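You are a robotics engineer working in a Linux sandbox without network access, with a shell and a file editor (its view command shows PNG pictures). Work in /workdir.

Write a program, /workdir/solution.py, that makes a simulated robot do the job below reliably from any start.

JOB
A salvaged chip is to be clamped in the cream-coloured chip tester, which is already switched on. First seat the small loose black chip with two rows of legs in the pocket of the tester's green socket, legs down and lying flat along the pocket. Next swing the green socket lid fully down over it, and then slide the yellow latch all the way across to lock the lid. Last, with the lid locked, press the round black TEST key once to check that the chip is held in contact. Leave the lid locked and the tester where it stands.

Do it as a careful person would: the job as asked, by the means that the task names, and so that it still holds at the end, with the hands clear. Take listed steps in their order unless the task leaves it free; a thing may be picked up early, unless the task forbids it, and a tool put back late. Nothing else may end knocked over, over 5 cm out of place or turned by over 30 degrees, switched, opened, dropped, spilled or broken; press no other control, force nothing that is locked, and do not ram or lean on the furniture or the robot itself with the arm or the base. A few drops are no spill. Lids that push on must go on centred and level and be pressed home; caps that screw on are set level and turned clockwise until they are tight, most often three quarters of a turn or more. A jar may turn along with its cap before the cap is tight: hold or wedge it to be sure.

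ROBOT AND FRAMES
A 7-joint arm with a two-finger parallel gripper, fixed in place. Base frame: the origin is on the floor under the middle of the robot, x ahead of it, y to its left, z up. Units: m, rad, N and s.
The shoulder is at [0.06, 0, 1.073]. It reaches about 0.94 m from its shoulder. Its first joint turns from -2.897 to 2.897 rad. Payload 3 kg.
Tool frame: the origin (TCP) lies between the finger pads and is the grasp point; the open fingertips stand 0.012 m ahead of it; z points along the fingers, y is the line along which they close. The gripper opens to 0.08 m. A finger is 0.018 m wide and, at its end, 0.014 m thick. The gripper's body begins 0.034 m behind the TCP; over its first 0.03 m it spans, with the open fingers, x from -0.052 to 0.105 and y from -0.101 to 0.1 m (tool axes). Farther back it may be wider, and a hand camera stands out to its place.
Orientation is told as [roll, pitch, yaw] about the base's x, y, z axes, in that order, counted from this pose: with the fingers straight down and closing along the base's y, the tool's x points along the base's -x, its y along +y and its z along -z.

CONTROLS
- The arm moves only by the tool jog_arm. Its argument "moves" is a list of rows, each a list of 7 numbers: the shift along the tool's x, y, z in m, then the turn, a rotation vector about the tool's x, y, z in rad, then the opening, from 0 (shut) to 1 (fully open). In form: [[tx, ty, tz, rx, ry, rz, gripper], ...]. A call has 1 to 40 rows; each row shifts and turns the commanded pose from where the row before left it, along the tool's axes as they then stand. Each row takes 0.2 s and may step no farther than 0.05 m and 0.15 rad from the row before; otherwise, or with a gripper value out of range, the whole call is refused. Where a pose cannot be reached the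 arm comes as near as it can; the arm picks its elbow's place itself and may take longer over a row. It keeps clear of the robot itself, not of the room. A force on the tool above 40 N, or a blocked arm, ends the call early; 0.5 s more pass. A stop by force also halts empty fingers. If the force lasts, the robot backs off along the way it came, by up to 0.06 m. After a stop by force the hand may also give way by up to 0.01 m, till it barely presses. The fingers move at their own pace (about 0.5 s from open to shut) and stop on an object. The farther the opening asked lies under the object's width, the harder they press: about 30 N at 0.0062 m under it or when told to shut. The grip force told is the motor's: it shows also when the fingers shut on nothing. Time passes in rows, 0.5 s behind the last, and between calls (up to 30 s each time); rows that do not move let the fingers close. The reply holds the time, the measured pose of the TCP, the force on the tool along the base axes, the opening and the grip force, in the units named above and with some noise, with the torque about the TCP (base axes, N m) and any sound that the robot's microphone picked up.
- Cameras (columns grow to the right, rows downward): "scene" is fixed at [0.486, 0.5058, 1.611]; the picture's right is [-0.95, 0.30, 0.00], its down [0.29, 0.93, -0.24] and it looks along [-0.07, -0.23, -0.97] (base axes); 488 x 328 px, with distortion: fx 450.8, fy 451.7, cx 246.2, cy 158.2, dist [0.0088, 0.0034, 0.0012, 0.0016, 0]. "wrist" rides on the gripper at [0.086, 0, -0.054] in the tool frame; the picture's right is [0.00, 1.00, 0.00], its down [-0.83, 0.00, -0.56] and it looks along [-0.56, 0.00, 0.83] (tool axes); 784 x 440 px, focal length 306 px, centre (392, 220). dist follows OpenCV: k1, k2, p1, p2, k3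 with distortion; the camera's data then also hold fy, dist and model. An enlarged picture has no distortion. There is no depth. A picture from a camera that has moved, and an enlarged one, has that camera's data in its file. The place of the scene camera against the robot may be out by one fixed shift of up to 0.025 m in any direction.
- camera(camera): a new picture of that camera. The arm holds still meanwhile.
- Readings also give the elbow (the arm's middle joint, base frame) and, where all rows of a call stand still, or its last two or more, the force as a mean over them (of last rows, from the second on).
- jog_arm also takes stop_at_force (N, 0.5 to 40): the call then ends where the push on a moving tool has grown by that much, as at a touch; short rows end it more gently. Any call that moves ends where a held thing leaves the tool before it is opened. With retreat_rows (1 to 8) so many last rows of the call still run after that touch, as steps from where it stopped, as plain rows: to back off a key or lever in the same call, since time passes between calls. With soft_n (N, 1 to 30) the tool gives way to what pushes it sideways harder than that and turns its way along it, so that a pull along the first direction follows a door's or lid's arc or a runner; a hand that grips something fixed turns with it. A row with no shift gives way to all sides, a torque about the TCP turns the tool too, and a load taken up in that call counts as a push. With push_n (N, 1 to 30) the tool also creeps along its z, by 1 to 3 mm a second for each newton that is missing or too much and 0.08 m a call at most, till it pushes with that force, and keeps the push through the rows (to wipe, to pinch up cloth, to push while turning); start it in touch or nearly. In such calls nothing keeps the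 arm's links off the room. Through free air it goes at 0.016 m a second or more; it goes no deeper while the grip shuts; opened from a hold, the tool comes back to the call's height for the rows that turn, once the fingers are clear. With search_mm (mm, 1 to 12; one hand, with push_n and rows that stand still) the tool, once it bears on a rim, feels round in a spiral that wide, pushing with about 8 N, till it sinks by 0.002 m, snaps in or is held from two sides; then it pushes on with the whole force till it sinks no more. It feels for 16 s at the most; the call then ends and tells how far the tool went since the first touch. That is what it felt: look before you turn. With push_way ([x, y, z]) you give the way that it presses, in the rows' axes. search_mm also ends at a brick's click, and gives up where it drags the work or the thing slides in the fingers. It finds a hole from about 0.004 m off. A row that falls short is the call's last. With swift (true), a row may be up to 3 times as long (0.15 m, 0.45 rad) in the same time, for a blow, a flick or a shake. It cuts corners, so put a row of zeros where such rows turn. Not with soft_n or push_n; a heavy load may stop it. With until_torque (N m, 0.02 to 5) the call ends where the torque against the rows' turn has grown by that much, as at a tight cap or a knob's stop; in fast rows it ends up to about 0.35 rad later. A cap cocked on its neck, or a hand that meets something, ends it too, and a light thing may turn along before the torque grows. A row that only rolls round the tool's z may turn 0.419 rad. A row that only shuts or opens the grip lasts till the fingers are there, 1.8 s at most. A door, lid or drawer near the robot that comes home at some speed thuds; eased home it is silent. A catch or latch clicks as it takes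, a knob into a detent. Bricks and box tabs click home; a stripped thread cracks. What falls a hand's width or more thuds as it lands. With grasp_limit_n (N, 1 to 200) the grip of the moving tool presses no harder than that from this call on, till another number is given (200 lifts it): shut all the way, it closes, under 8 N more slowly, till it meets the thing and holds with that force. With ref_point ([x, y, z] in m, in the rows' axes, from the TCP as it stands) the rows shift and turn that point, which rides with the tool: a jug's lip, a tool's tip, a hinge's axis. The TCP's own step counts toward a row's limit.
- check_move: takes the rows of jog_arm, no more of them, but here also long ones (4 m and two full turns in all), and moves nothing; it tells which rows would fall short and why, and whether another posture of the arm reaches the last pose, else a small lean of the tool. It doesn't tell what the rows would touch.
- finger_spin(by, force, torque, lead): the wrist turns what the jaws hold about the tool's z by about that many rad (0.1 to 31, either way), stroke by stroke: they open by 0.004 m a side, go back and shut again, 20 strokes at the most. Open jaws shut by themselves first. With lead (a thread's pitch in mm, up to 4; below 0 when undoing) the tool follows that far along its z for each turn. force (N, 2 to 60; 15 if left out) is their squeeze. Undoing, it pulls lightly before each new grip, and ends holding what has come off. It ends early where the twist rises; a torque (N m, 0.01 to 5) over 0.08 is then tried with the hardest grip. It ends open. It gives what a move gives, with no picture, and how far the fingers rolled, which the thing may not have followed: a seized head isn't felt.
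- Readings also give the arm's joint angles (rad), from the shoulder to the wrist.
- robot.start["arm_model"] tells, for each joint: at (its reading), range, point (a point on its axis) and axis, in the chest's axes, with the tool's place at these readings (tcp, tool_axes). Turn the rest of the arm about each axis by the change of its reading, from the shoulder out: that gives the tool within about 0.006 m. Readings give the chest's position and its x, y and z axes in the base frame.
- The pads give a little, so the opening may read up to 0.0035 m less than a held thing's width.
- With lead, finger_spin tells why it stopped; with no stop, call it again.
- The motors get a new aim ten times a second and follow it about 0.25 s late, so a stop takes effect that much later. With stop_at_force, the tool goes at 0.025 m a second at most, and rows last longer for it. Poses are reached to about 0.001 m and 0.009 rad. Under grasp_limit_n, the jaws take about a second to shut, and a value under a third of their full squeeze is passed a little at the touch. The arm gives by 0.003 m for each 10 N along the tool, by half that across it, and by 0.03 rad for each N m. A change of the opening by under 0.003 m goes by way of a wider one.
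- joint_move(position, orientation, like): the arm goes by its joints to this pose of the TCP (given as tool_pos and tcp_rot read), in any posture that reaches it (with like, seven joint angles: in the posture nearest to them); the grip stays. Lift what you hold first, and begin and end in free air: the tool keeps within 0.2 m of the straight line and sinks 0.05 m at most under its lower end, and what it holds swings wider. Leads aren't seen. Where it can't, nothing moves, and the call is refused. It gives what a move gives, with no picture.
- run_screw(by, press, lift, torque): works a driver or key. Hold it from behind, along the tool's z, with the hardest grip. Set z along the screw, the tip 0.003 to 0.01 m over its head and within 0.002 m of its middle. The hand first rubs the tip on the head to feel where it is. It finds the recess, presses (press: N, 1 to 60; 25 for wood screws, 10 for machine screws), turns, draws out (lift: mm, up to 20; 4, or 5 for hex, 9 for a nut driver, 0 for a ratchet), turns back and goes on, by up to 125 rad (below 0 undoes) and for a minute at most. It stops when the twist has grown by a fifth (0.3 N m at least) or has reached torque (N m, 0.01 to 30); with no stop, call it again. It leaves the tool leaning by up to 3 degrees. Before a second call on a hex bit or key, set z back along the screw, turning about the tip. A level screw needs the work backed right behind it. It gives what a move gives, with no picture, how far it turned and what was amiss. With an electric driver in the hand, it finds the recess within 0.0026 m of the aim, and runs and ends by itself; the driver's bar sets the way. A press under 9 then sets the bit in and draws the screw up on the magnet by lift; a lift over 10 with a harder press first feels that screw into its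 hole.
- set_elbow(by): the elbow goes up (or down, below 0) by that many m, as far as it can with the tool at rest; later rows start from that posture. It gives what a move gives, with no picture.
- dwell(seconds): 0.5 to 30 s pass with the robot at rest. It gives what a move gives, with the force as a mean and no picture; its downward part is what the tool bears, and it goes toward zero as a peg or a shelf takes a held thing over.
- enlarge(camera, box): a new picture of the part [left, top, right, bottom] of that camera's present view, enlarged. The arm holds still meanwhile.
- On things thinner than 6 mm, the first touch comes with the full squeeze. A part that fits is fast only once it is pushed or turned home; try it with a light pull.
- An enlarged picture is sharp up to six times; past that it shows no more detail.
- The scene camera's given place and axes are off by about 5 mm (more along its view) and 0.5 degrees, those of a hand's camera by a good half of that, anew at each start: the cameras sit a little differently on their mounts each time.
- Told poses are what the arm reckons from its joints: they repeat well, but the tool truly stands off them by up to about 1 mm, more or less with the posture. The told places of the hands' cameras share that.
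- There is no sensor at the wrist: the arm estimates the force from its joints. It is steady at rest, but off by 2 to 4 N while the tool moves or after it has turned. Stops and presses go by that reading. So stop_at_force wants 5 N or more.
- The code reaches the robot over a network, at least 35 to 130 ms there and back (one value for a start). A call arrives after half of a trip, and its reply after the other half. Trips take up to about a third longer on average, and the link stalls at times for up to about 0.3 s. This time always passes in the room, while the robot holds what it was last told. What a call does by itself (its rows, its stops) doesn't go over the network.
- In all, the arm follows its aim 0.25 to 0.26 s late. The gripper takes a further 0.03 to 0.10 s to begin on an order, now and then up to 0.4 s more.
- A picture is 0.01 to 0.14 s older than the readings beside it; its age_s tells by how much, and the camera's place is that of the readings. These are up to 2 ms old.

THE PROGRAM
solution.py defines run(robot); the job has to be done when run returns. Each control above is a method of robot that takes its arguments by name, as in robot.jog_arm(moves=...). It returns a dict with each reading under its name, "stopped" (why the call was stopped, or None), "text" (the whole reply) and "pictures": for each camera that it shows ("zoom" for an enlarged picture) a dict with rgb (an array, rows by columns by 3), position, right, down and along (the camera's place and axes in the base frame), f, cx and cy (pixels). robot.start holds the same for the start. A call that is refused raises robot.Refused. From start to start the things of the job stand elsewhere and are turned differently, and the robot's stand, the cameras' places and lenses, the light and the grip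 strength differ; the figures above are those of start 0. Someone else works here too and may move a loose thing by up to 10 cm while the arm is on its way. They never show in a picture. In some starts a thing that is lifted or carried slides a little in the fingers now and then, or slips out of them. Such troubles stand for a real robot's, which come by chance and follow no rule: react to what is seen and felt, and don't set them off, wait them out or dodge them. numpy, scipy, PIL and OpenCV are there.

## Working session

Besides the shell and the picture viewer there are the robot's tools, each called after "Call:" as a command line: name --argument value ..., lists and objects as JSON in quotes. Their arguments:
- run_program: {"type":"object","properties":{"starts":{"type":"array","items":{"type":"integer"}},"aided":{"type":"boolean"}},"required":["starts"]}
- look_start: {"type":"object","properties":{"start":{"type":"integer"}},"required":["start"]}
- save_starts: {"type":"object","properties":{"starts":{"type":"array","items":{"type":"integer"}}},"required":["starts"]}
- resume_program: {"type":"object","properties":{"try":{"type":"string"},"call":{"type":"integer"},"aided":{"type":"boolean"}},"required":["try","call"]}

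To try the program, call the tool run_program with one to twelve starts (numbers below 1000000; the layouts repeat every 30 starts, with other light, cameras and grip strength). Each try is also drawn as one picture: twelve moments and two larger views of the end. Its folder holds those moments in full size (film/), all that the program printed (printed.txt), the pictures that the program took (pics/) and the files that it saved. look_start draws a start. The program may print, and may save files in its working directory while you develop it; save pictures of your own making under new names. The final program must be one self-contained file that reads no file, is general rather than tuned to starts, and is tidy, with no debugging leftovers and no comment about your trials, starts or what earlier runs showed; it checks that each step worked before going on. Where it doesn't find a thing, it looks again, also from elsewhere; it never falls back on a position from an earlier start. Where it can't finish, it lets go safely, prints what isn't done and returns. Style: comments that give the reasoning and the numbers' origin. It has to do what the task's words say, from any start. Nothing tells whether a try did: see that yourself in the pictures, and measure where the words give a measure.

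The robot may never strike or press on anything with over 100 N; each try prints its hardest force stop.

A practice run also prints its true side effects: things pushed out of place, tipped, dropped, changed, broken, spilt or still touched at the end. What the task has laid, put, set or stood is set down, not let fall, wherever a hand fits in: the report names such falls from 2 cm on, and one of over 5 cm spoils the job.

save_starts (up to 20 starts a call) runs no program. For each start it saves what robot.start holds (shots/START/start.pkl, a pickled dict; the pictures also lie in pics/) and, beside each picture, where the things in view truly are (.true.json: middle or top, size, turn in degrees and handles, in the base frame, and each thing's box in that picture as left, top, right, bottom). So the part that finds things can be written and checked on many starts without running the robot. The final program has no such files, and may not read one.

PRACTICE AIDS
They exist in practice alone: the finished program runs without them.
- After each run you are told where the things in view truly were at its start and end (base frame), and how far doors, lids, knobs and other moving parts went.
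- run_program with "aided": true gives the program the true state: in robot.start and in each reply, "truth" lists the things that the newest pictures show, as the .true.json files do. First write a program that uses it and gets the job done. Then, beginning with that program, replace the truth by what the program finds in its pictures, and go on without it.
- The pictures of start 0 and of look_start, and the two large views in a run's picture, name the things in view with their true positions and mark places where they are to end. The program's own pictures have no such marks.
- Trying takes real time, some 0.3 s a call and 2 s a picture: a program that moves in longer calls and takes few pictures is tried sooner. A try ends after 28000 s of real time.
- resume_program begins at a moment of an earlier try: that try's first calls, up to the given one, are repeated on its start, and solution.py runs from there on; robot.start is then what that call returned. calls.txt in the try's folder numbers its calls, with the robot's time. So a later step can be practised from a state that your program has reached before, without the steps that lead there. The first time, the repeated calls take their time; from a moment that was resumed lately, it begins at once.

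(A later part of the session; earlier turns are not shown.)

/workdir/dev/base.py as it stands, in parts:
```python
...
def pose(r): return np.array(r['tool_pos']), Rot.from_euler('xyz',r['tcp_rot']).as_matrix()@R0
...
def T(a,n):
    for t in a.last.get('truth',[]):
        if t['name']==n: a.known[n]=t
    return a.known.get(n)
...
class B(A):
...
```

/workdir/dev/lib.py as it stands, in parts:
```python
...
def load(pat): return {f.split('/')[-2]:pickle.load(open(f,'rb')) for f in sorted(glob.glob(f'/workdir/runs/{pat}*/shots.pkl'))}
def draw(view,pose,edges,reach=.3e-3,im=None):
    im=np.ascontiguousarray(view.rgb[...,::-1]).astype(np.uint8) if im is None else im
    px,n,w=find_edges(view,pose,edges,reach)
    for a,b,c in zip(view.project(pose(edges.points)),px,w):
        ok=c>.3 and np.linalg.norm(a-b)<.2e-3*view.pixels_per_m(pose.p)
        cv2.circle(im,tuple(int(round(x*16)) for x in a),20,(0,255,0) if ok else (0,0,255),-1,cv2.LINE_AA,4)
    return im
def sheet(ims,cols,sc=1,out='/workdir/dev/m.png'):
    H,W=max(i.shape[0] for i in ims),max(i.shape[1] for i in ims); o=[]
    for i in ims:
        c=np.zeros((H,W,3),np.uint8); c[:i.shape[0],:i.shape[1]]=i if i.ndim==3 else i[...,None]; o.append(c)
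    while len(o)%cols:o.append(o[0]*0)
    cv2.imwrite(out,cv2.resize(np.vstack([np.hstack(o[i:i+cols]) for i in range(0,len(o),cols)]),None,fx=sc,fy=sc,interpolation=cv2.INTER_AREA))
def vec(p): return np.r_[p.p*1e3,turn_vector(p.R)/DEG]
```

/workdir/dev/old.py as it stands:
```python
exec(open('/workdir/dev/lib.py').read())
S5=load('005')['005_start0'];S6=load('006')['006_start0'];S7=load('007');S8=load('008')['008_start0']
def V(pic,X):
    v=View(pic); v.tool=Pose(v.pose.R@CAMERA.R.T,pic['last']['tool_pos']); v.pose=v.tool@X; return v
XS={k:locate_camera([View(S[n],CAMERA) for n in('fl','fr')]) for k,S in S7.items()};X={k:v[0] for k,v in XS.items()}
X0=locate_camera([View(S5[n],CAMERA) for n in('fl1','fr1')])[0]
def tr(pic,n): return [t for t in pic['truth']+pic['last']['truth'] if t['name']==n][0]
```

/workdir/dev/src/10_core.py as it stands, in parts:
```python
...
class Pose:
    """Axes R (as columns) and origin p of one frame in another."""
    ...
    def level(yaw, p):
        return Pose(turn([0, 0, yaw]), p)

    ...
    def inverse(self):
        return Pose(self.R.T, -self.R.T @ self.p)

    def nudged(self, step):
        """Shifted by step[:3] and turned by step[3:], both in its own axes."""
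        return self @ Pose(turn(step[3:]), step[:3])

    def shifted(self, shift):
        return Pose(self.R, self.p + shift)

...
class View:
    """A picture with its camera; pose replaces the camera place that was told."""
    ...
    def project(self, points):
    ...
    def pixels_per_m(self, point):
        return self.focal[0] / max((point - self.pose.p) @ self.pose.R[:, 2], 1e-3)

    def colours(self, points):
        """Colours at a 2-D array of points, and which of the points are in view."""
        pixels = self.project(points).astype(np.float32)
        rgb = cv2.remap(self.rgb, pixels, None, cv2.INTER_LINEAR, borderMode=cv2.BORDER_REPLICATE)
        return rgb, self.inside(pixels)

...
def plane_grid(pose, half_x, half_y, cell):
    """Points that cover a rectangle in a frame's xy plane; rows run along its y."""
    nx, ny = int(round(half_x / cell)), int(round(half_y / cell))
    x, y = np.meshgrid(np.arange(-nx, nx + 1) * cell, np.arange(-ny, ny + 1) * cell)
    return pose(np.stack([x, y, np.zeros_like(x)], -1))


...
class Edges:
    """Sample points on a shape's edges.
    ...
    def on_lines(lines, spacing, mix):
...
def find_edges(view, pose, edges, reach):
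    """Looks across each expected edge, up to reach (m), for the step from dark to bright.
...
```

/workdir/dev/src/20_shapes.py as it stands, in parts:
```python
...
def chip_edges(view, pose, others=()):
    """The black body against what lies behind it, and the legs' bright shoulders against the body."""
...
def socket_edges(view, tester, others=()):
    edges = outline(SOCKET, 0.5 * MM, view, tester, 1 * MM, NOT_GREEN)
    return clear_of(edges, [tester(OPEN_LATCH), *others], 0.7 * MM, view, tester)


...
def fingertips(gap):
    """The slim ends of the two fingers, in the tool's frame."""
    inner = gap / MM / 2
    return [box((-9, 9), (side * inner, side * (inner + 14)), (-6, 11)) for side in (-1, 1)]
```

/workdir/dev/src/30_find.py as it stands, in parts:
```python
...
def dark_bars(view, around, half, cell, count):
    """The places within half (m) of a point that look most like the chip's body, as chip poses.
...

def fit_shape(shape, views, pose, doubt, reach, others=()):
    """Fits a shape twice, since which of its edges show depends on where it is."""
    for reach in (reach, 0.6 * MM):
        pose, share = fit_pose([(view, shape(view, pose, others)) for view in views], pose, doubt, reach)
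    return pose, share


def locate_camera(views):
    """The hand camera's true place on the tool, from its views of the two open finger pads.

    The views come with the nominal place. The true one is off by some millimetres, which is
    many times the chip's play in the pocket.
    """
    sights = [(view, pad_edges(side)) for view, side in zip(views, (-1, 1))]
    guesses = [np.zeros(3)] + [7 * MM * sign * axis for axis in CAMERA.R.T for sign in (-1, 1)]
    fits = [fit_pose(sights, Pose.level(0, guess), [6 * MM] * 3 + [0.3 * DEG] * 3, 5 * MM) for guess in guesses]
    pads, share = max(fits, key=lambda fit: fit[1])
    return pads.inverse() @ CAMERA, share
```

View /workdir/dev/m.png

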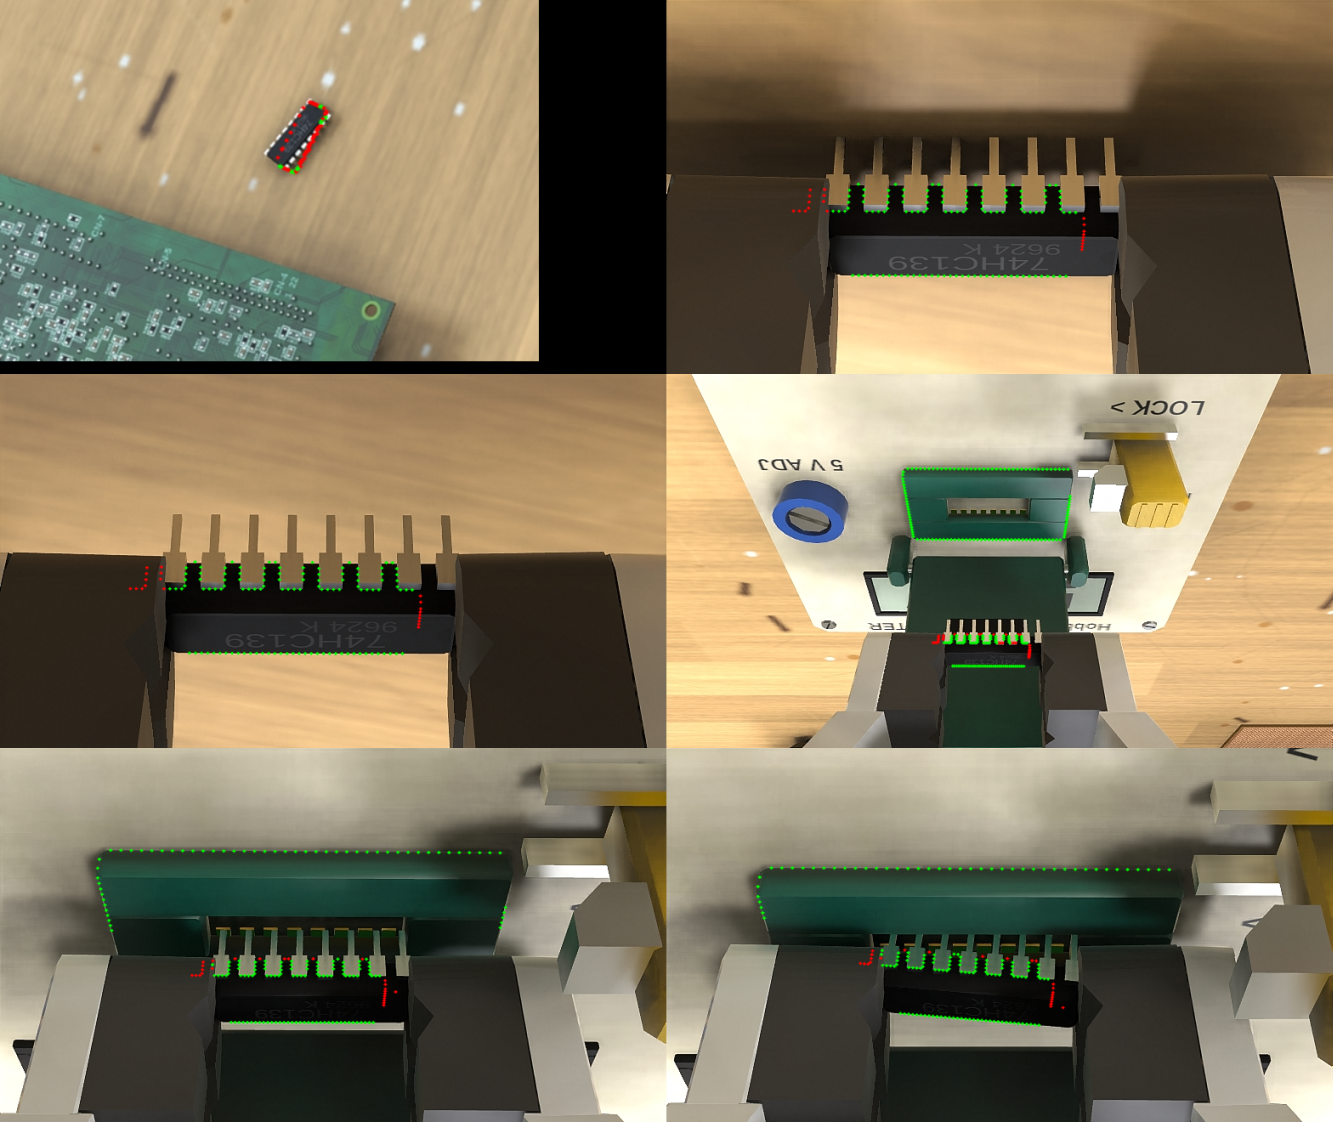

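```bash
cd /workdir && cat > dev/t4.py <<'E'
exec(open('/workdir/dev/lib.py').read())
S6=load('006')['006_start0'];S7=load('007')
ims=[]
for pic,(x,y) in((S6['p1'],(95,100)),(S7['007_start7']['t1'],(245,150)),(S7['007_start7']['t0'],(260,135))):
    r=np.asarray(pic['rgb'],np.float32)[y:y+75,x:x+110]
    t=np.log(r[...,0]+10)-np.log(r[...,1]+10)
    for im in ((r[...,::-1]/255)**.6*255,np.clip(200+t*300,0,255),np.clip(128+1.5*(2*r[...,0]-1.5*r[...,1]),0,255)):
        ims.append(cv2.resize(im.astype(np.uint8),None,fx=4,fy=4,interpolation=cv2.INTER_NEAREST))
    print(pic['f'],r[8:42:2,70].astype(int).tolist())
sheet(ims,3,1)
E
python dev/t4.py
```

```text
1222.1 [[137, 131, 113], [134, 128, 110], [134, 129, 112], [132, 126, 108], [116, 111, 96], [108, 104, 89], [85, 86, 72], [43, 52, 39], [41, 51, 40], [41, 54, 41], [40, 54, 41], [41, 57, 44], [42, 61, 48], [41, 64, 50], [42, 69, 54], [42, 74, 58], [41, 75, 60]]
763.8 [[143, 141, 124], [132, 132, 113], [127, 123, 107], [112, 109, 95], [92, 89, 77], [77, 77, 65], [69, 70, 58], [34, 42, 31], [24, 35, 27], [22, 39, 30], [24, 45, 32], [29, 52, 39], [31, 57, 47], [32, 58, 49], [38, 69, 58], [38, 68, 58], [41, 73, 62]]
763.8 [[152, 149, 129], [151, 147, 130], [142, 139, 121], [118, 117, 101], [103, 99, 88], [96, 98, 83], [69, 80, 64], [34, 64, 48], [35, 75, 61], [46, 89, 76], [49, 92, 76], [48, 88, 77], [48, 89, 74], [40, 84, 71], [45, 87, 74], [51, 92, 76], [50, 89, 75]]
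```

View /workdir/dev/m.png

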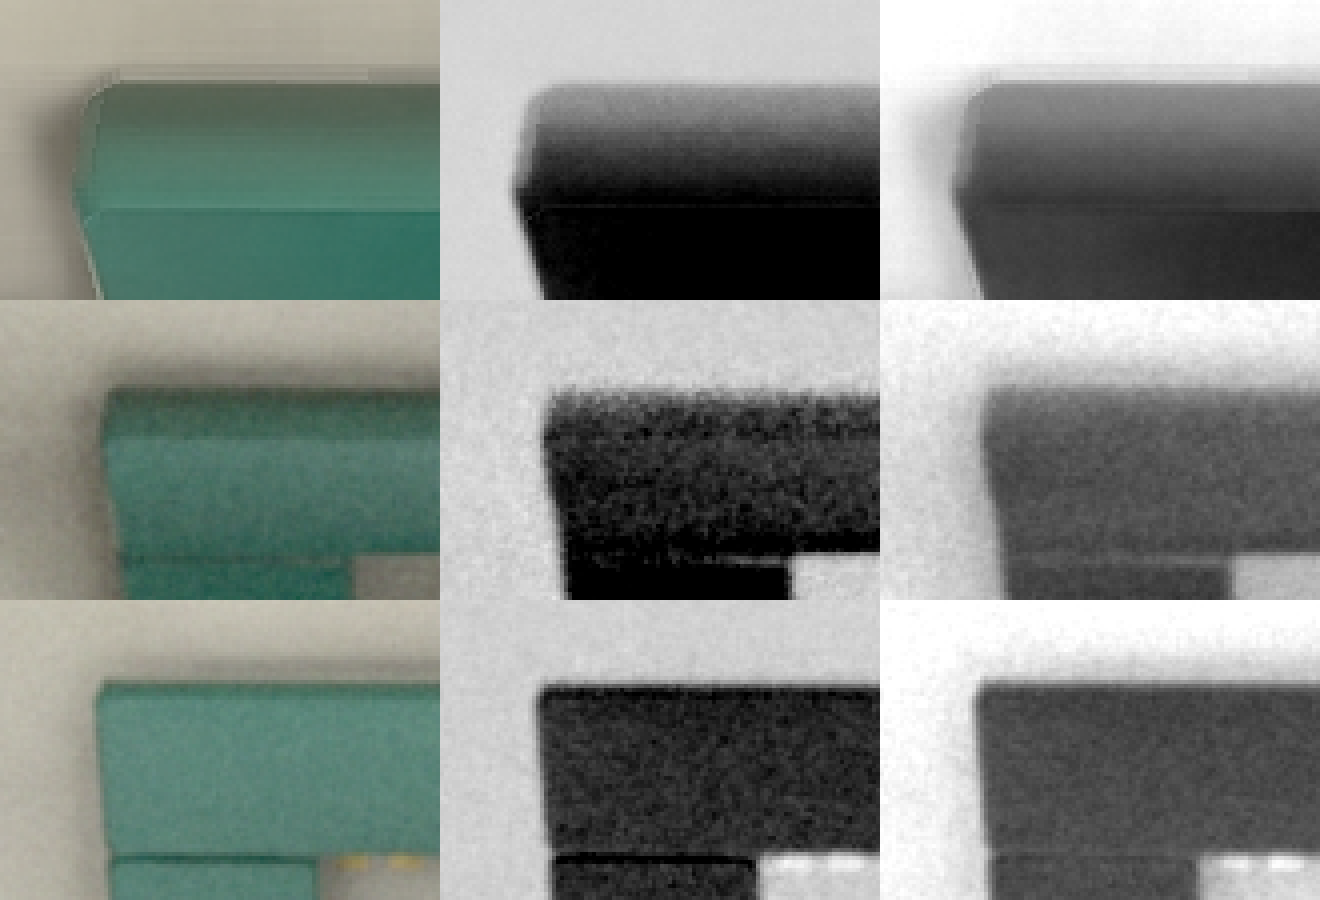

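```bash
cd /workdir && cat > dev/t5.py <<'E'
exec(open('/workdir/dev/old.py').read())
ims=[]
for k,S in list(S7.items())[:8]:
    t=tr(S['t0'],'test socket');T=Pose.level(t['yaw']*DEG,t['top']);o=''
    for n in('t0','t1'):
        v=V(S[n],X[k]);p,sh=fit_shape(socket_edges,[v],T,[4e-3]*3+[.0003,.0003,.05],4e-3)
        e=socket_edges(v,p);px,nn,w=find_edges(v,p,e,.5e-3);r=((px-v.project(p(e.points)))*nn).sum(1)/v.pixels_per_m(p.p)*1e3
        g=[e.points[:,1]<-.0117,e.points[:,1]>.0117,(e.points[:,0]<-.0197),(e.points[:,0]>.0197)&(e.points[:,1]<-.005),(e.points[:,0]>.0197)&(abs(e.points[:,1])<.004),(e.points[:,0]>.0197)&(e.points[:,1]>.005)]
        o+=f' {n} {vec(T.inverse()@p)[:3]} {np.array([np.median(r[a]) for a in g])}'
        if k.endswith('start20'):ims.append(cv2.resize(draw(v,p,e)[120:330,200:600],None,fx=1.7,fy=1.7))
    print(o)
sheet(ims,2,1)
E
python dev/t5.py
```

```text
 t0 [ 0.59  1.81 -1.97] [-0.    0.   -0.9   0.02  0.02 -0.02] t1 [ 0.57  1.19 -0.08] [-0.02 -0.03  0.12  0.13  0.03  0.04]
 t0 [ 0.18  2.1  -1.5 ] [-0.   -0.    0.56  0.03  0.01 -0.  ] t1 [-0.35  1.33  0.21] [-0.01 -0.01  0.05  0.02 -0.05  0.03]
 t0 [ 0.17  1.98 -1.31] [ 0.   -0.    0.57 -0.01  0.    0.02] t1 [-0.23  1.29  0.57] [-0.   -0.    0.02  0.02 -0.01  0.02]
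 t0 [ 0.09  1.36 -1.68] [ 0.    0.    0.57  0.02 -0.   -0.  ] t1 [-0.01  0.99 -0.13] [-0.02 -0.02  0.1   0.13 -0.01  0.06]
 t0 [-0.24  2.1  -0.89] [ 0.   -0.    0.59  0.01  0.01 -0.01] t1 [-0.56  1.43  0.62] [-0.02 -0.03  0.06  0.08 -0.02  0.04]
 t0 [ 0.52  0.89 -1.58] [ 0.01  0.    0.57  0.02  0.01 -0.01] t1 [ 0.1   0.92 -0.39] [-0.03 -0.03  0.08  0.1   0.05  0.02]
 t0 [ 0.14  1.9  -1.37] [-0.   -0.    0.64  0.02  0.   -0.01] t1 [-0.23  1.22  0.71] [-0.01 -0.02  0.02  0.03 -0.   -0.  ]
 t0 [ 0.73  2.06 -1.74] [ 0.    0.   -1.01  0.01  0.    0.  ] t1 [0.52 1.67 0.77] [-0.05 -0.04  0.11  0.05  0.04  0.03]
```

View /workdir/dev/m.png

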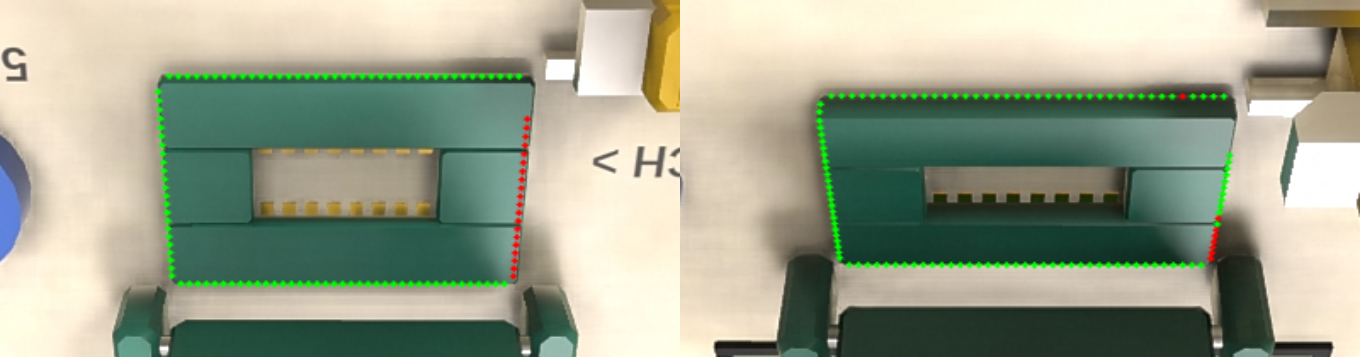

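```bash
cd /workdir && cat > dev/t6.py <<'E'
exec(open('/workdir/dev/old.py').read())
# metric rectification of the socket's top plane, averaged over starts, using truth + calibrated camera, aligned laterally only
ims=[]
for k,S in list(S7.items()):
    t=tr(S['t0'],'test socket');T=Pose.level(t['yaw']*DEG,t['top']);o=''
    for n in('t0','t1'):
        v=V(S[n],X[k]);p,sh=fit_shape(socket_edges,[v],T,[4e-3,4e-3,1e-6,.0003,.0003,.05],3e-3)
        e=socket_edges(v,p);px,nn,w=find_edges(v,p,e,1e-3);r=((px-v.project(p(e.points)))*nn).sum(1)/v.pixels_per_m(p.p)*1e3
        g=[np.median(r[a]) for a in [e.points[:,1]<-.0117,e.points[:,1]>.0117,(e.points[:,0]<-.0197),(e.points[:,0]>.0197)]]
        eye=p.inverse()(v.pose.p)
        o+=f' {n} ang {np.arctan2(-eye[1],eye[2])/DEG:.0f} range {np.linalg.norm(eye)*1e3:.0f} {vec(T.inverse()@p)[:2]} dy {g[0]+g[1]:.2f} dx {g[2]+g[3]:.2f}'
        if k.endswith('start20'):ims.append(v.colours(plane_grid(p.shifted([0,0,RIM]),.022,.018,1e-3/15))[0][...,::-1].astype(np.uint8))
    print(o)
T=Pose.level(-90*DEG,[.645,.4,.774])
for n in [n for n in S6 if n.startswith('tz')]+['p0']:
    v=V(S6[n],X0);p,sh=fit_shape(socket_edges,[v],T,[4e-3,4e-3,1e-6,.0003,.0003,.05],3e-3)
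    e=socket_edges(v,p);px,nn,w=find_edges(v,p,e,1e-3);r=((px-v.project(p(e.points)))*nn).sum(1)/v.pixels_per_m(p.p)*1e3
    g=[np.median(r[a]) for a in [e.points[:,1]<-.0117,e.points[:,1]>.0117,(e.points[:,0]<-.0197),(e.points[:,0]>.0197)]]
    print(n,p.inverse()(v.pose.p)*1e3,vec(T.inverse()@p)[:2],f'dy {g[0]+g[1]:.2f} dx {g[2]+g[3]:.2f}',round(sh,2))
sheet(ims,2,1)
E
python dev/t6.py 2>/dev/null
```

```text
 t0 ang 22 range 138 [0.3  1.19] dy -0.34 dx 0.02 t1 ang 51 range 124 [0.57 1.09] dy -0.06 dx 0.12
 t0 ang 22 range 149 [-0.07  1.61] dy -0.22 dx 0.11 t1 ang 49 range 134 [-0.34  1.57] dy 0.01 dx 0.17
 t0 ang 22 range 145 [-0.04  1.55] dy -0.19 dx 0.17 t1 ang 50 range 130 [-0.13  1.97] dy 0.12 dx 0.31
 t0 ang 23 range 149 [-0.15  0.8 ] dy -0.26 dx 0.06 t1 ang 50 range 135 [-0.02  0.83] dy -0.06 dx 0.07
 t0 ang 23 range 147 [-0.39  1.75] dy -0.14 dx 0.33 t1 ang 51 range 132 [-0.38  2.19] dy 0.06 dx 0.39
 t0 ang 21 range 143 [0.21 0.42] dy -0.25 dx 0.07 t1 ang 50 range 127 [0.06 0.48] dy -0.13 dx -0.05
 t0 ang 23 range 153 [-0.1   1.43] dy -0.21 dx 0.25 t1 ang 49 range 139 [-0.04  2.05] dy 0.09 dx 0.37
 t0 ang 22 range 148 [0.43 1.5 ] dy -0.27 dx 0.20 t1 ang 50 range 135 [0.73 2.6 ] dy 0.04 dx 0.52
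tz0 [ -1.36 -13.83 133.5 ] [ 0.13 -0.08] dy -0.13 dx -0.15 0.99
tz1 [ -1.69 -88.17 117.37] [ 0.66 -0.41] dy -0.46 dx -0.37 0.53
tz2 [  -1.4  -117.28   82.92] [ 1.02 -1.13] dy -0.22 dx -0.51 0.69
tz4 [ 17.93   0.27 132.79] [ 0.17 -1.36] dy -0.04 dx -0.17 0.98
tz5 [145.69  -0.67  82.46] [ 1.8  -0.52] dy -0.46 dx -0.40 0.54
tz8 [  0.38   8.85 128.23] [ 1.88 -1.06] dy -0.08 dx -0.17 0.88
tz12 [-166.12  -13.72   83.27] [-0.48 -1.2 ] dy nan dx nan 0.96
p0 [ -2.11 -97.33  87.07] [ 0.85 -0.6 ] dy -0.27 dx -0.45 0.54
```

View /workdir/dev/m.png

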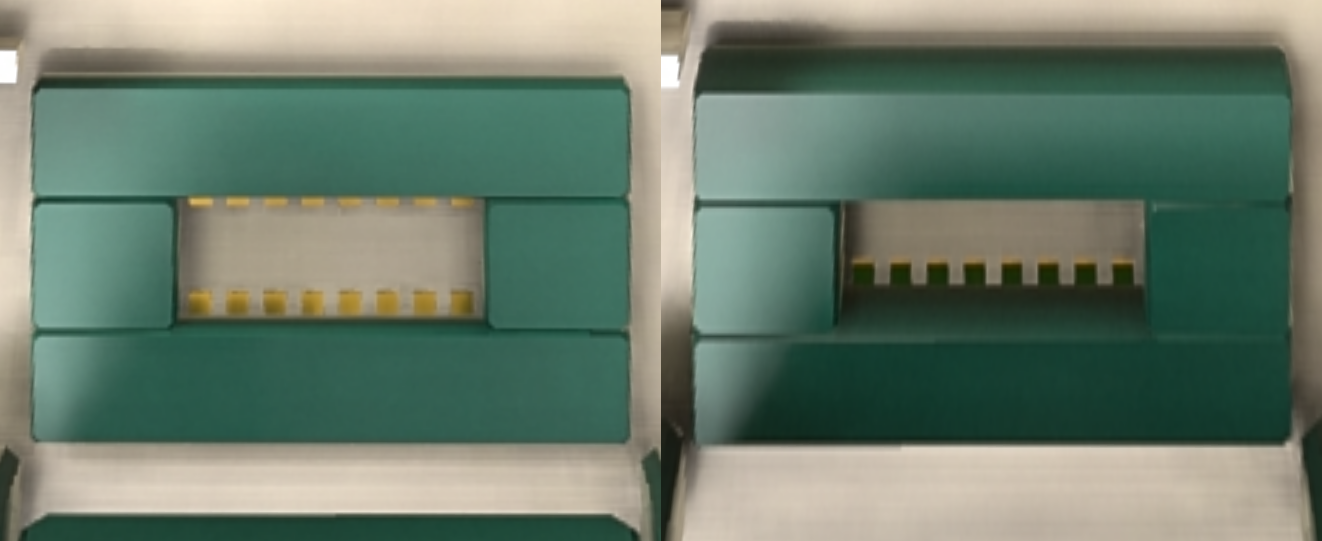

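```bash
cd /workdir && cat > dev/t7.py <<'E'
exec(open('/workdir/dev/old.py').read())
T=Pose.level(-90*DEG,[.645,.4,.774])
v=V(S6['tz0'],X0);p,sh=fit_shape(socket_edges,[v],T,[4e-3,4e-3,3e-3,.0003,.0003,.05],3e-3);print(v.focal,vec(T.inverse()@p))
a=v.colours(plane_grid(p,.058,.040,1e-3/6))[0][::-1,:,::-1].astype(np.uint8)
k='007_start20';t=tr(S7[k]['t0'],'test socket');T=Pose.level(t['yaw']*DEG,t['top']);v=V(S7[k]['t1'],X[k]);p,sh=fit_shape(socket_edges,[v],T,[4e-3,4e-3,3e-3,.0003,.0003,.05],3e-3)
b=v.colours(plane_grid(p,.058,.040,1e-3/6))[0][::-1,:,::-1].astype(np.uint8)
sheet([a,b],2,1);ims=[]
for k,S in S7.items():
    t=tr(S['t0'],'test socket');T=Pose.level(t['yaw']*DEG,t['top']);v=V(S['t1'],X[k]);p,sh=fit_shape(socket_edges,[v],T,[4e-3,4e-3,3e-3,.0003,.0003,.05],3e-3)
    ims.append(v.colours(plane_grid(p.nudged(mm(0,3,0,0,0,0)),.0115,.005,1e-3/15))[0][::-1,:,::-1].astype(np.uint8))
sheet(ims,4,1,'dev/m2.png')
a,b=cv2.imread('dev/m.png'),cv2.imread('dev/m2.png');cv2.imwrite('dev/m.png',np.vstack([a[:,:b.shape[1]],b]))
E
python dev/t7.py
```

```text
[916.4 916.4] [ 0.17 -0.05 -0.57 -0.   -0.   -0.57]
```

View /workdir/dev/m.png

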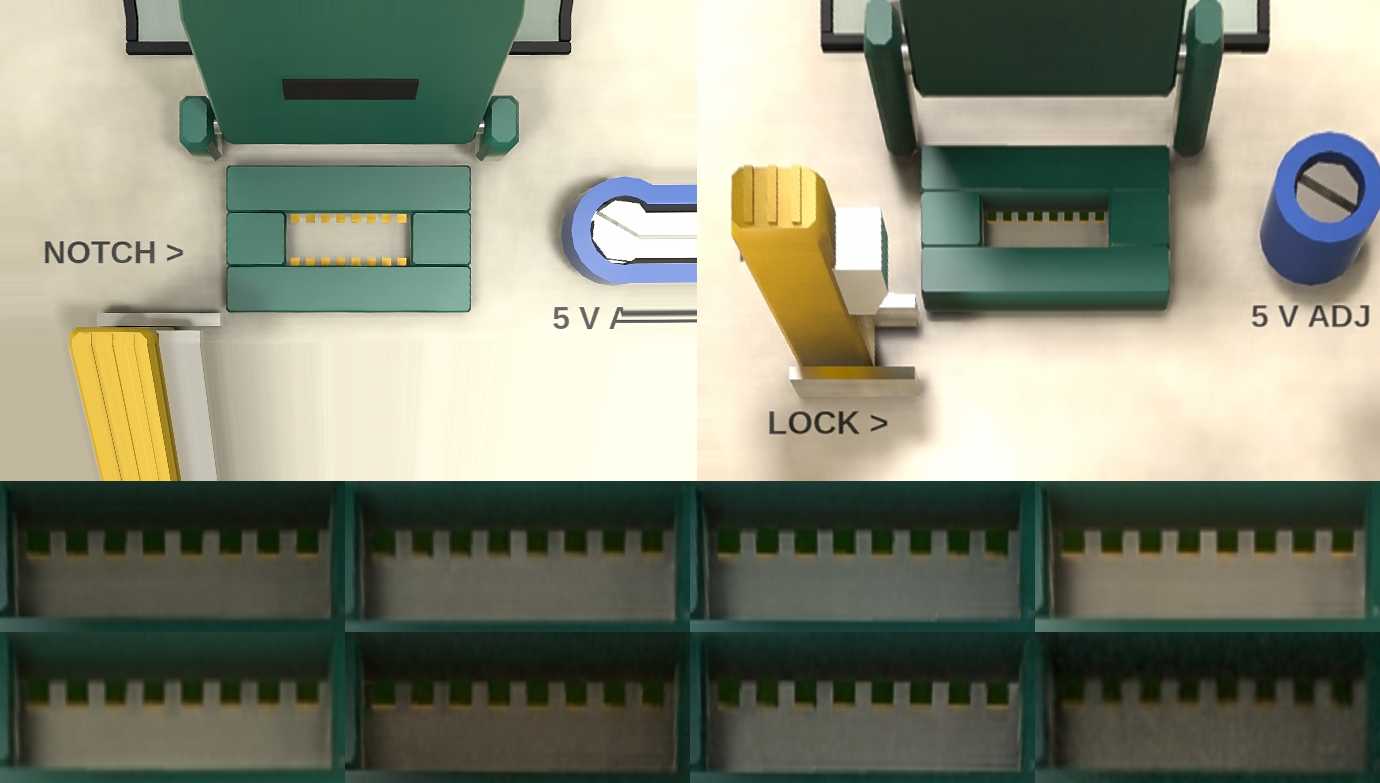

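```bash
cd /workdir && cat > dev/t8.py <<'E'
exec(open('/workdir/dev/old.py').read())
CON=Edges.on_lines([(mm(x+.75*s,3.1,.15),mm(x+.75*s,4.1,.15),(s,0,0)) for s in(-1,1) for x in 2.54*np.arange(-3.5,4)],.25e-3,(0,-.5,1.5))
LIP=Edges.on_lines([(mm(-9,-4.5,2.55),mm(9,-4.5,2.55),(0,1,0))],1e-3,NOT_GREEN)
def fine(v,p,o=()):
    e=socket_edges(v,p,o); return e[abs(e.along[:,0])>.9]+CON
sets=[(k,V(S['t1'],X[k]),Pose.level(tr(S['t0'],'test socket')['yaw']*DEG,tr(S['t0'],'test socket')['top'])) for k,S in S7.items()]+[(n,V(S6[n],X0),Pose.level(-90*DEG,[.645,.4,.774])) for n in('tz2','p0')]
for k,v,T in sets:
    p0,sh=fit_shape(socket_edges,[v],T,[4e-3,4e-3,3e-3,.003,.003,.05],3e-3)
    p,sh=fit_shape(fine,[v],Pose.level(p0.yaw,p0.p),[3e-3]*3+[.0003,.003,.05],.6e-3)
    def res(e,gs):
        px,nn,w=find_edges(v,p,e,.7e-3);r=((px-v.project(p(e.points)))*nn).sum(1)/v.pixels_per_m(p.p)*1e3
        return np.array([np.median(r[g]) for g in gs(e)])
    def cent(x,y,hx,hy):
        g=plane_grid(Pose.level(0,mm(x,y,0)),hx*MM,hy*MM,1e-4);c=v.colours(p(g))[0].mean(-1);bg=cv2.morphologyEx(cv2.GaussianBlur(c,(0,0),1.5),cv2.MORPH_CLOSE,np.ones((25,25)));d=1-c/bg;d=np.clip((d/np.percentile(d,95)-.35)/.3,0,1);return (g*d[...,None]).sum((0,1))[:2]/d.sum()*1e3
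    print(k[-7:],vec(T.inverse()@p)[:3],vec(p0.inverse()@p)[:3],round(sh,2),'f,b,l,r',res(socket_edges(v,p),lambda e:[e.points[:,1]<-.0117,e.points[:,1]>.0117,e.points[:,0]<-.0197,e.points[:,0]>.0197]),'con',res(CON,lambda e:[e.points[:,1]>0]),'lip',res(LIP,lambda e:[e.points[:,1]<0]),'txt',cent(44,-13,12,3),cent(-36,-30.5,12,3))
E
python dev/t8.py
```

```text
_start1 [ 0.59  1.4  -0.25] [ 0.03  0.47 -0.37] 1.0 f,b,l,r [-0.01 -0.01  0.18  0.06] con [-0.03] lip [0.19] txt [ 44.95 -12.55] [-37.28 -30.65]
start10 [-0.31  1.43  0.12] [ 0.05  0.16 -0.14] 1.0 f,b,l,r [-0.   -0.    0.13 -0.01] con [-0.05] lip [0.17] txt [ 44.73 -12.68] [-37.16 -30.57]
start14 [-0.19  1.32  0.55] [ 0.04  0.05 -0.04] 1.0 f,b,l,r [-0.   -0.    0.08 -0.03] con [-0.03] lip [0.15] txt [ 44.58 -12.68] [-37.15 -30.55]
start20 [ 0.02  1.27 -0.36] [ 0.03  0.48 -0.39] 1.0 f,b,l,r [-0.   -0.01  0.18  0.06] con [-0.04] lip [0.2] txt [ 44.88 -12.61] [-37.3  -30.56]
start25 [-0.53  1.72  0.38] [ 0.03  0.45 -0.35] 1.0 f,b,l,r [-0.   -0.01  0.15  0.06] con [-0.05] lip [0.15] txt [ 44.83 -12.67] [-37.33 -30.59]
_start4 [ 0.14  1.3  -0.7 ] [ 0.04  0.54 -0.44] 1.0 f,b,l,r [-0.02 -0.01  0.18  0.1 ] con [-0.02] lip [0.16] txt [ 45.  -12.6] [-37.34 -30.63]
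_start5 [-0.19  1.34  0.61] [ 0.05  0.19 -0.16] 1.0 f,b,l,r [-0.   -0.    0.08  0.  ] con [-0.03] lip [0.18] txt [ 44.68 -12.69] [-37.21 -30.47]
_start7 [0.58 2.28 0.27] [ 0.07  0.79 -0.65] 0.94 f,b,l,r [-0.01 -0.01  0.29  0.1 ] con [-0.06] lip [0.16] txt [ 45.07 -12.7 ] [-37.59 -30.61]
tz2 [ 1.36  0.22 -1.06] [ 0.05  0.03 -0.02] 1.0 f,b,l,r [-0.01 -0.01  0.05 -0.05] con [-0.01] lip [0.3] txt [ 45.74 -12.39] [-37.15 -30.17]
p0 [ 1.18  0.72 -1.34] [ 0.08  0.35 -0.3 ] 1.0 f,b,l,r [-0.01 -0.01  0.16  0.02] con [-0.02] lip [0.2] txt [ 44.69 -12.81] [-37.24 -30.39]
```

```bash
cd /workdir
python - <<'E'
s=open('dev/src/30_find.py').read()
s=s.replace('''def locate_camera''','''def fit_chip(view, guesses, doubt, others=()):
    """The best fit of the chip from some guesses, as its pose and the share of its edges found."""
    def fit(guess):
        return fit_shape(chip_edges, view, guess, doubt, 1.2 * MM, others)

    def best(fits):
        return max(fits, key=lambda fit: fit[1])

    # The legs all look alike, so a fit may have locked on one leg off.
    first = best(map(fit, guesses))
    return best([first] + [fit(first[0].nudged(mm(step, 0, 0, 0, 0, 0))) for step in (-2.54, 2.54)])


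def locate_camera''')
s=s.replace("def fit_shape(shape, views,","def fit_shape(shape, view,").replace("[(view, shape(view, pose, others)) for view in views]","[(view, shape(view, pose, others))]")
open('dev/src/30_find.py','w').write(s)
E
cat > dev/t3.py <<'E'
exec(open('/workdir/dev/old.py').read())
ims=[]
for k,S in S7.items():
    o=''
    for n in('sc','c0','c1'):
        v=V(S[n],X[k]) if n!='sc' else View(S[n]);c=tr(S[n],'logic chip');C=Pose.level(c['yaw']*DEG,np.array(c['centre'])-[0,0,.003])
        t0=time.process_time();B=dark_bars(v,C.p+[.004,.003,0],.025,.5e-3,3);t1=time.process_time()
        F=[fit_chip(v,[b.nudged([0,0,0,0,0,a*DEG]) for a in(-5,0,5)],[2e-3,2e-3,1e-3,.003,.003,.15]) for b in B[:2]]
        d=vec(C.inverse()@F[0][0]);o+=f' {n} {d[:3]} {np.array([f[1] for f in F])}'
    print(o,round(t1-t0,2),round(time.process_time()-t1,2))
C=Pose.level(-68*DEG,[.505,.471,.74]);T=Pose.level(-90*DEG,[.645,.4,.774])
for n in('c0','c1','c2','c3'):
    v=V(S6[n],X0);C,sh=fit_chip(v,[C],[2e-3,2e-3,1e-3,.003,.003,.15],[v.tool(b) for b in fingertips(S6[n]['last']['width'])])
H=v.tool.inverse()@C
for n in('c4','c5','p0','p1','p2','p3','p4'):
    v=V(S6[n],X0);f=[v.tool(b) for b in fingertips(S6[n]['last']['width'])];g=v.tool@H if n<'p3' else C
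    C,sh=fit_chip(v,[g,g.nudged([0,0,0,0,.1,0])],[2e-3]*3+[.1,.1,.1],f);H=v.tool.inverse()@C;print(n,vec(g.inverse()@C),round(sh,2),H(CHIP_MIDDLE)*1e3)
    im=draw(v,C,chip_edges(v,C,f))
    if n[0]=='p':
        f=f+[C(CHIP)];T,sh=fit_shape(socket_edges,v,Pose.level(T.yaw,T.p),[2e-3]*3+[.001,.003,.02],2e-3,f);print('   socket',vec(T),round(sh,2),'rel',vec(T.inverse()@C),'feet z',(T.inverse()@C)(CHIP[::2])[:,2]*1e3,'y',(T.inverse()@C)(CHIP[::2])[:,1]*1e3);draw(v,T,socket_edges(v,T,f),im=im)
    ims.append(im)
sheet(ims[-2:],2,.85)
E
python dev/t3.py
```

```text
 sc [-17.48   3.92  -0.06] [0.65] c0 [-0.05 -0.21  1.16] [0.99 0.  ] c1 [-0.22  0.49  0.54] [0.92 0.1 ] 0.2 0.29
 sc [  7.95 -11.87   0.03] [0.84 0.32] c0 [0.74 0.32 1.61] [1.] c1 [0.34 0.34 1.34] [1.  0.2] 0.19 0.17
 sc [-15.49  -2.31   0.07] [0.69 0.24] c0 [-0.17  0.3   1.83] [1.] c1 [0.06 0.36 1.48] [1.] 0.21 0.09
 sc [-3.19 16.06  0.48] [0.92] c0 [0.58 0.25 1.57] [1.] c1 [0.26 0.32 0.96] [0.84] 0.21 0.09
 sc [-5.23 -2.97  0.08] [0.79] c0 [ 0.47 -0.3   1.76] [1.] c1 [ 0.34 -0.12  1.61] [1.] 0.2 0.07
 sc [ 3.54 12.22  0.41] [0.92 0.44] c0 [0.15 0.19 1.46] [1.   0.05] c1 [0.26 0.11 0.97] [1.] 0.22 0.09
 sc [15.78  2.52 -0.23] [1.] c0 [-0.1  0.1  2.1] [1.] c1 [-0.15  0.24  1.54] [1.] 0.22 0.07
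 sc [-4.26 -6.89  0.41] [0.92 0.43] c0 [-0.42 -0.69  2.02] [0.86 0.13] c1 [-1.95 -0.12 -0.85] [0.3  0.11] 0.22 0.29
c4 [-1.28  0.62 -0.38  0.71 -0.17 -0.08] 1.0 [ 0.32 -0.02 11.43]
c5 [-0.01  0.03 -0.01  0.04  0.    0.06] 1.0 [ 0.3  -0.01 11.45]
p0 [-0.06  0.25 -0.07  4.16  0.25  0.76] 0.89 [ 0.39  0.03 11.52]
   socket [645.49 398.89 772.86  -0.     0.07 -90.26] 1.0 rel [-1.68 -0.17 35.32  5.17  0.06  0.22] feet z [34.96 35.7  34.94 35.68] y [-4.27  3.86 -4.2   3.93]
p1 [ 0.01 -0.08  0.01  0.23 -0.02 -0.21] 0.93 [ 0.49  0.02 11.5 ]
   socket [645.35 398.96 772.97   0.03   0.03 -90.6 ] 1.0 rel [-0.78 -0.26  4.32  5.41  0.06  0.41] feet z [3.94 4.71 3.93 4.7 ] y [-4.4   3.73 -4.26  3.87]
p2 [-0.19  0.08  0.8  -0.06  3.99 -1.82] 0.93 [ 0.34 -0.11 10.72]
   socket [645.45 398.88 772.83   0.01   0.01 -90.68] 1.0 rel [-1.27 -0.24  2.07  5.45  4.26 -1.18] feet z [2.41 3.18 0.96 1.73] y [-4.14  3.99 -4.46  3.66]
p3 [-0.4  -0.56 -0.17 -0.34  5.25  1.68] 0.95 [ 1.07 -0.8  10.82]
   socket [645.38 398.96 772.96   0.01   0.01 -90.69] 1.0 rel [-1.62 -0.7   1.76  5.22  9.44  0.76] feet z [ 2.96  3.71 -0.19  0.56] y [-4.97  3.16 -4.56  3.56]
p4 [ 0.   -0.23 -0.08 -4.68 -0.17 -0.4 ] 0.91 [ 3.07 -0.66 79.13]
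   socket [645.43 399.08 772.35  -0.01   0.07 -90.45] 1.0 rel [-1.51 -0.96  2.26  0.59  9.22  0.51] feet z [3.76 3.85 0.67 0.76] y [-5.13  3.03 -4.94  3.21]
```

```bash
cd /workdir && cat > dev/t9.py <<'E'
exec(open('/workdir/dev/old.py').read())
ims=[]
sets=[(k[-7:]+n,V(S[n],X[k]),np.array(tr(S[n],'logic chip')['centre'])-[0,0,.003]) for k,S in S7.items() for n in('c0','c1')]+[(n,V(S6[n],X0),np.array([.505,.471,.74])) for n in('c0','c1','c2','c3')]
for k,v,c in sets:
    b=dark_bars(v,c,.015,.5e-3,1)[0]
    p,sh=fit_chip(v,[b.nudged([0,0,0,0,0,a*DEG]) for a in(-5,0,5)],[2e-3,2e-3,2e-3,.003,.003,.15])
    def noend(v,p,o):
        e=chip_edges(v,p,o);return e[abs(e.points[:,0])<9.3e-3]
    q,sh2=fit_shape(noend,v,p,[4e-3]*3+[.1,.003,.15],.6e-3)
    e=chip_edges(v,q);px,nn,w=find_edges(v,q,e,.5e-3);r=((px-v.project(q(e.points)))*nn).sum(1)/v.pixels_per_m(p.p)*1e3
    eye=q.inverse()(v.pose.p)
    print(k,round(sh,2),'ang',round(np.arctan2(abs(eye[1]),eye[2])/DEG),vec(p.inverse()@q)[1:4]*[-np.sign(eye[1]),1,-np.sign(eye[1])],'ends',np.array([np.median(r[(e.mix[:,1]>0)&(e.points[:,0]*s>9.4e-3)]) for s in(-1,1)]))
    if sh<.9: ims.append(draw(v,p,chip_edges(v,p))[100:340,200:580])
sheet(ims,4,1)
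E
python dev/t9.py
```

```text
_start1c0 0.99 ang 11 [ 0.37 -1.18  1.19] ends [0.06 0.09]
_start1c1 0.92 ang 34 [ 0.35 -0.57 -0.34] ends [0.07 0.06]
start10c0 1.0 ang 1 [ 0.04 -0.17  0.44] ends [0.   0.02]
start10c1 1.0 ang 1 [ 0.13 -1.23  0.91] ends [ 0.29 -0.13]
start14c0 1.0 ang 1 [ 0.15 -0.99  1.34] ends [0.02 0.1 ]
start14c1 1.0 ang 4 [ 0.22 -0.93  1.44] ends [ 0.23 -0.09]
start20c0 1.0 ang 1 [ 0.05 -0.21  0.52] ends [0.02 0.01]
start20c1 0.84 ang 5 [ 1.08 -3.16  4.87] ends [-0.11  0.51]
start25c0 1.0 ang 1 [ 0.06 -0.25  0.62] ends [0.01 0.02]
start25c1 1.0 ang 7 [ 0.67 -2.44  3.16] ends [ 0.42 -0.1 ]
_start4c0 1.0 ang 1 [ 0.03 -0.14  0.33] ends [0.   0.01]
_start4c1 1.0 ang 4 [ 0.8  -2.69  4.2 ] ends [ 0.49 -0.14]
_start5c0 1.0 ang 1 [ 0.01 -0.05  0.11] ends [0.   0.01]
_start5c1 1.0 ang 1 [-0.02  0.1  -0.18] ends [-0.02  0.01]
_start7c0 0.88 ang 5 [ 1.53 -2.99  8.62] ends [0.16 0.18]
_start7c1 0.3 ang 28 [ 0.45 -0.23  2.57] ends [-0.06 -0.05]
c0 1.0 ang 6 [ 0.59 -2.43  2.62] ends [0.25 0.17]
c1 0.93 ang 36 [ 0.47 -0.65 -0.09] ends [0.08 0.08]
c2 1.0 ang 52 [ 0.63 -0.38  0.93] ends [0.08 0.07]
c3 1.0 ang 61 [ 0.72 -0.31  0.9 ] ends [0.09 0.09]
```

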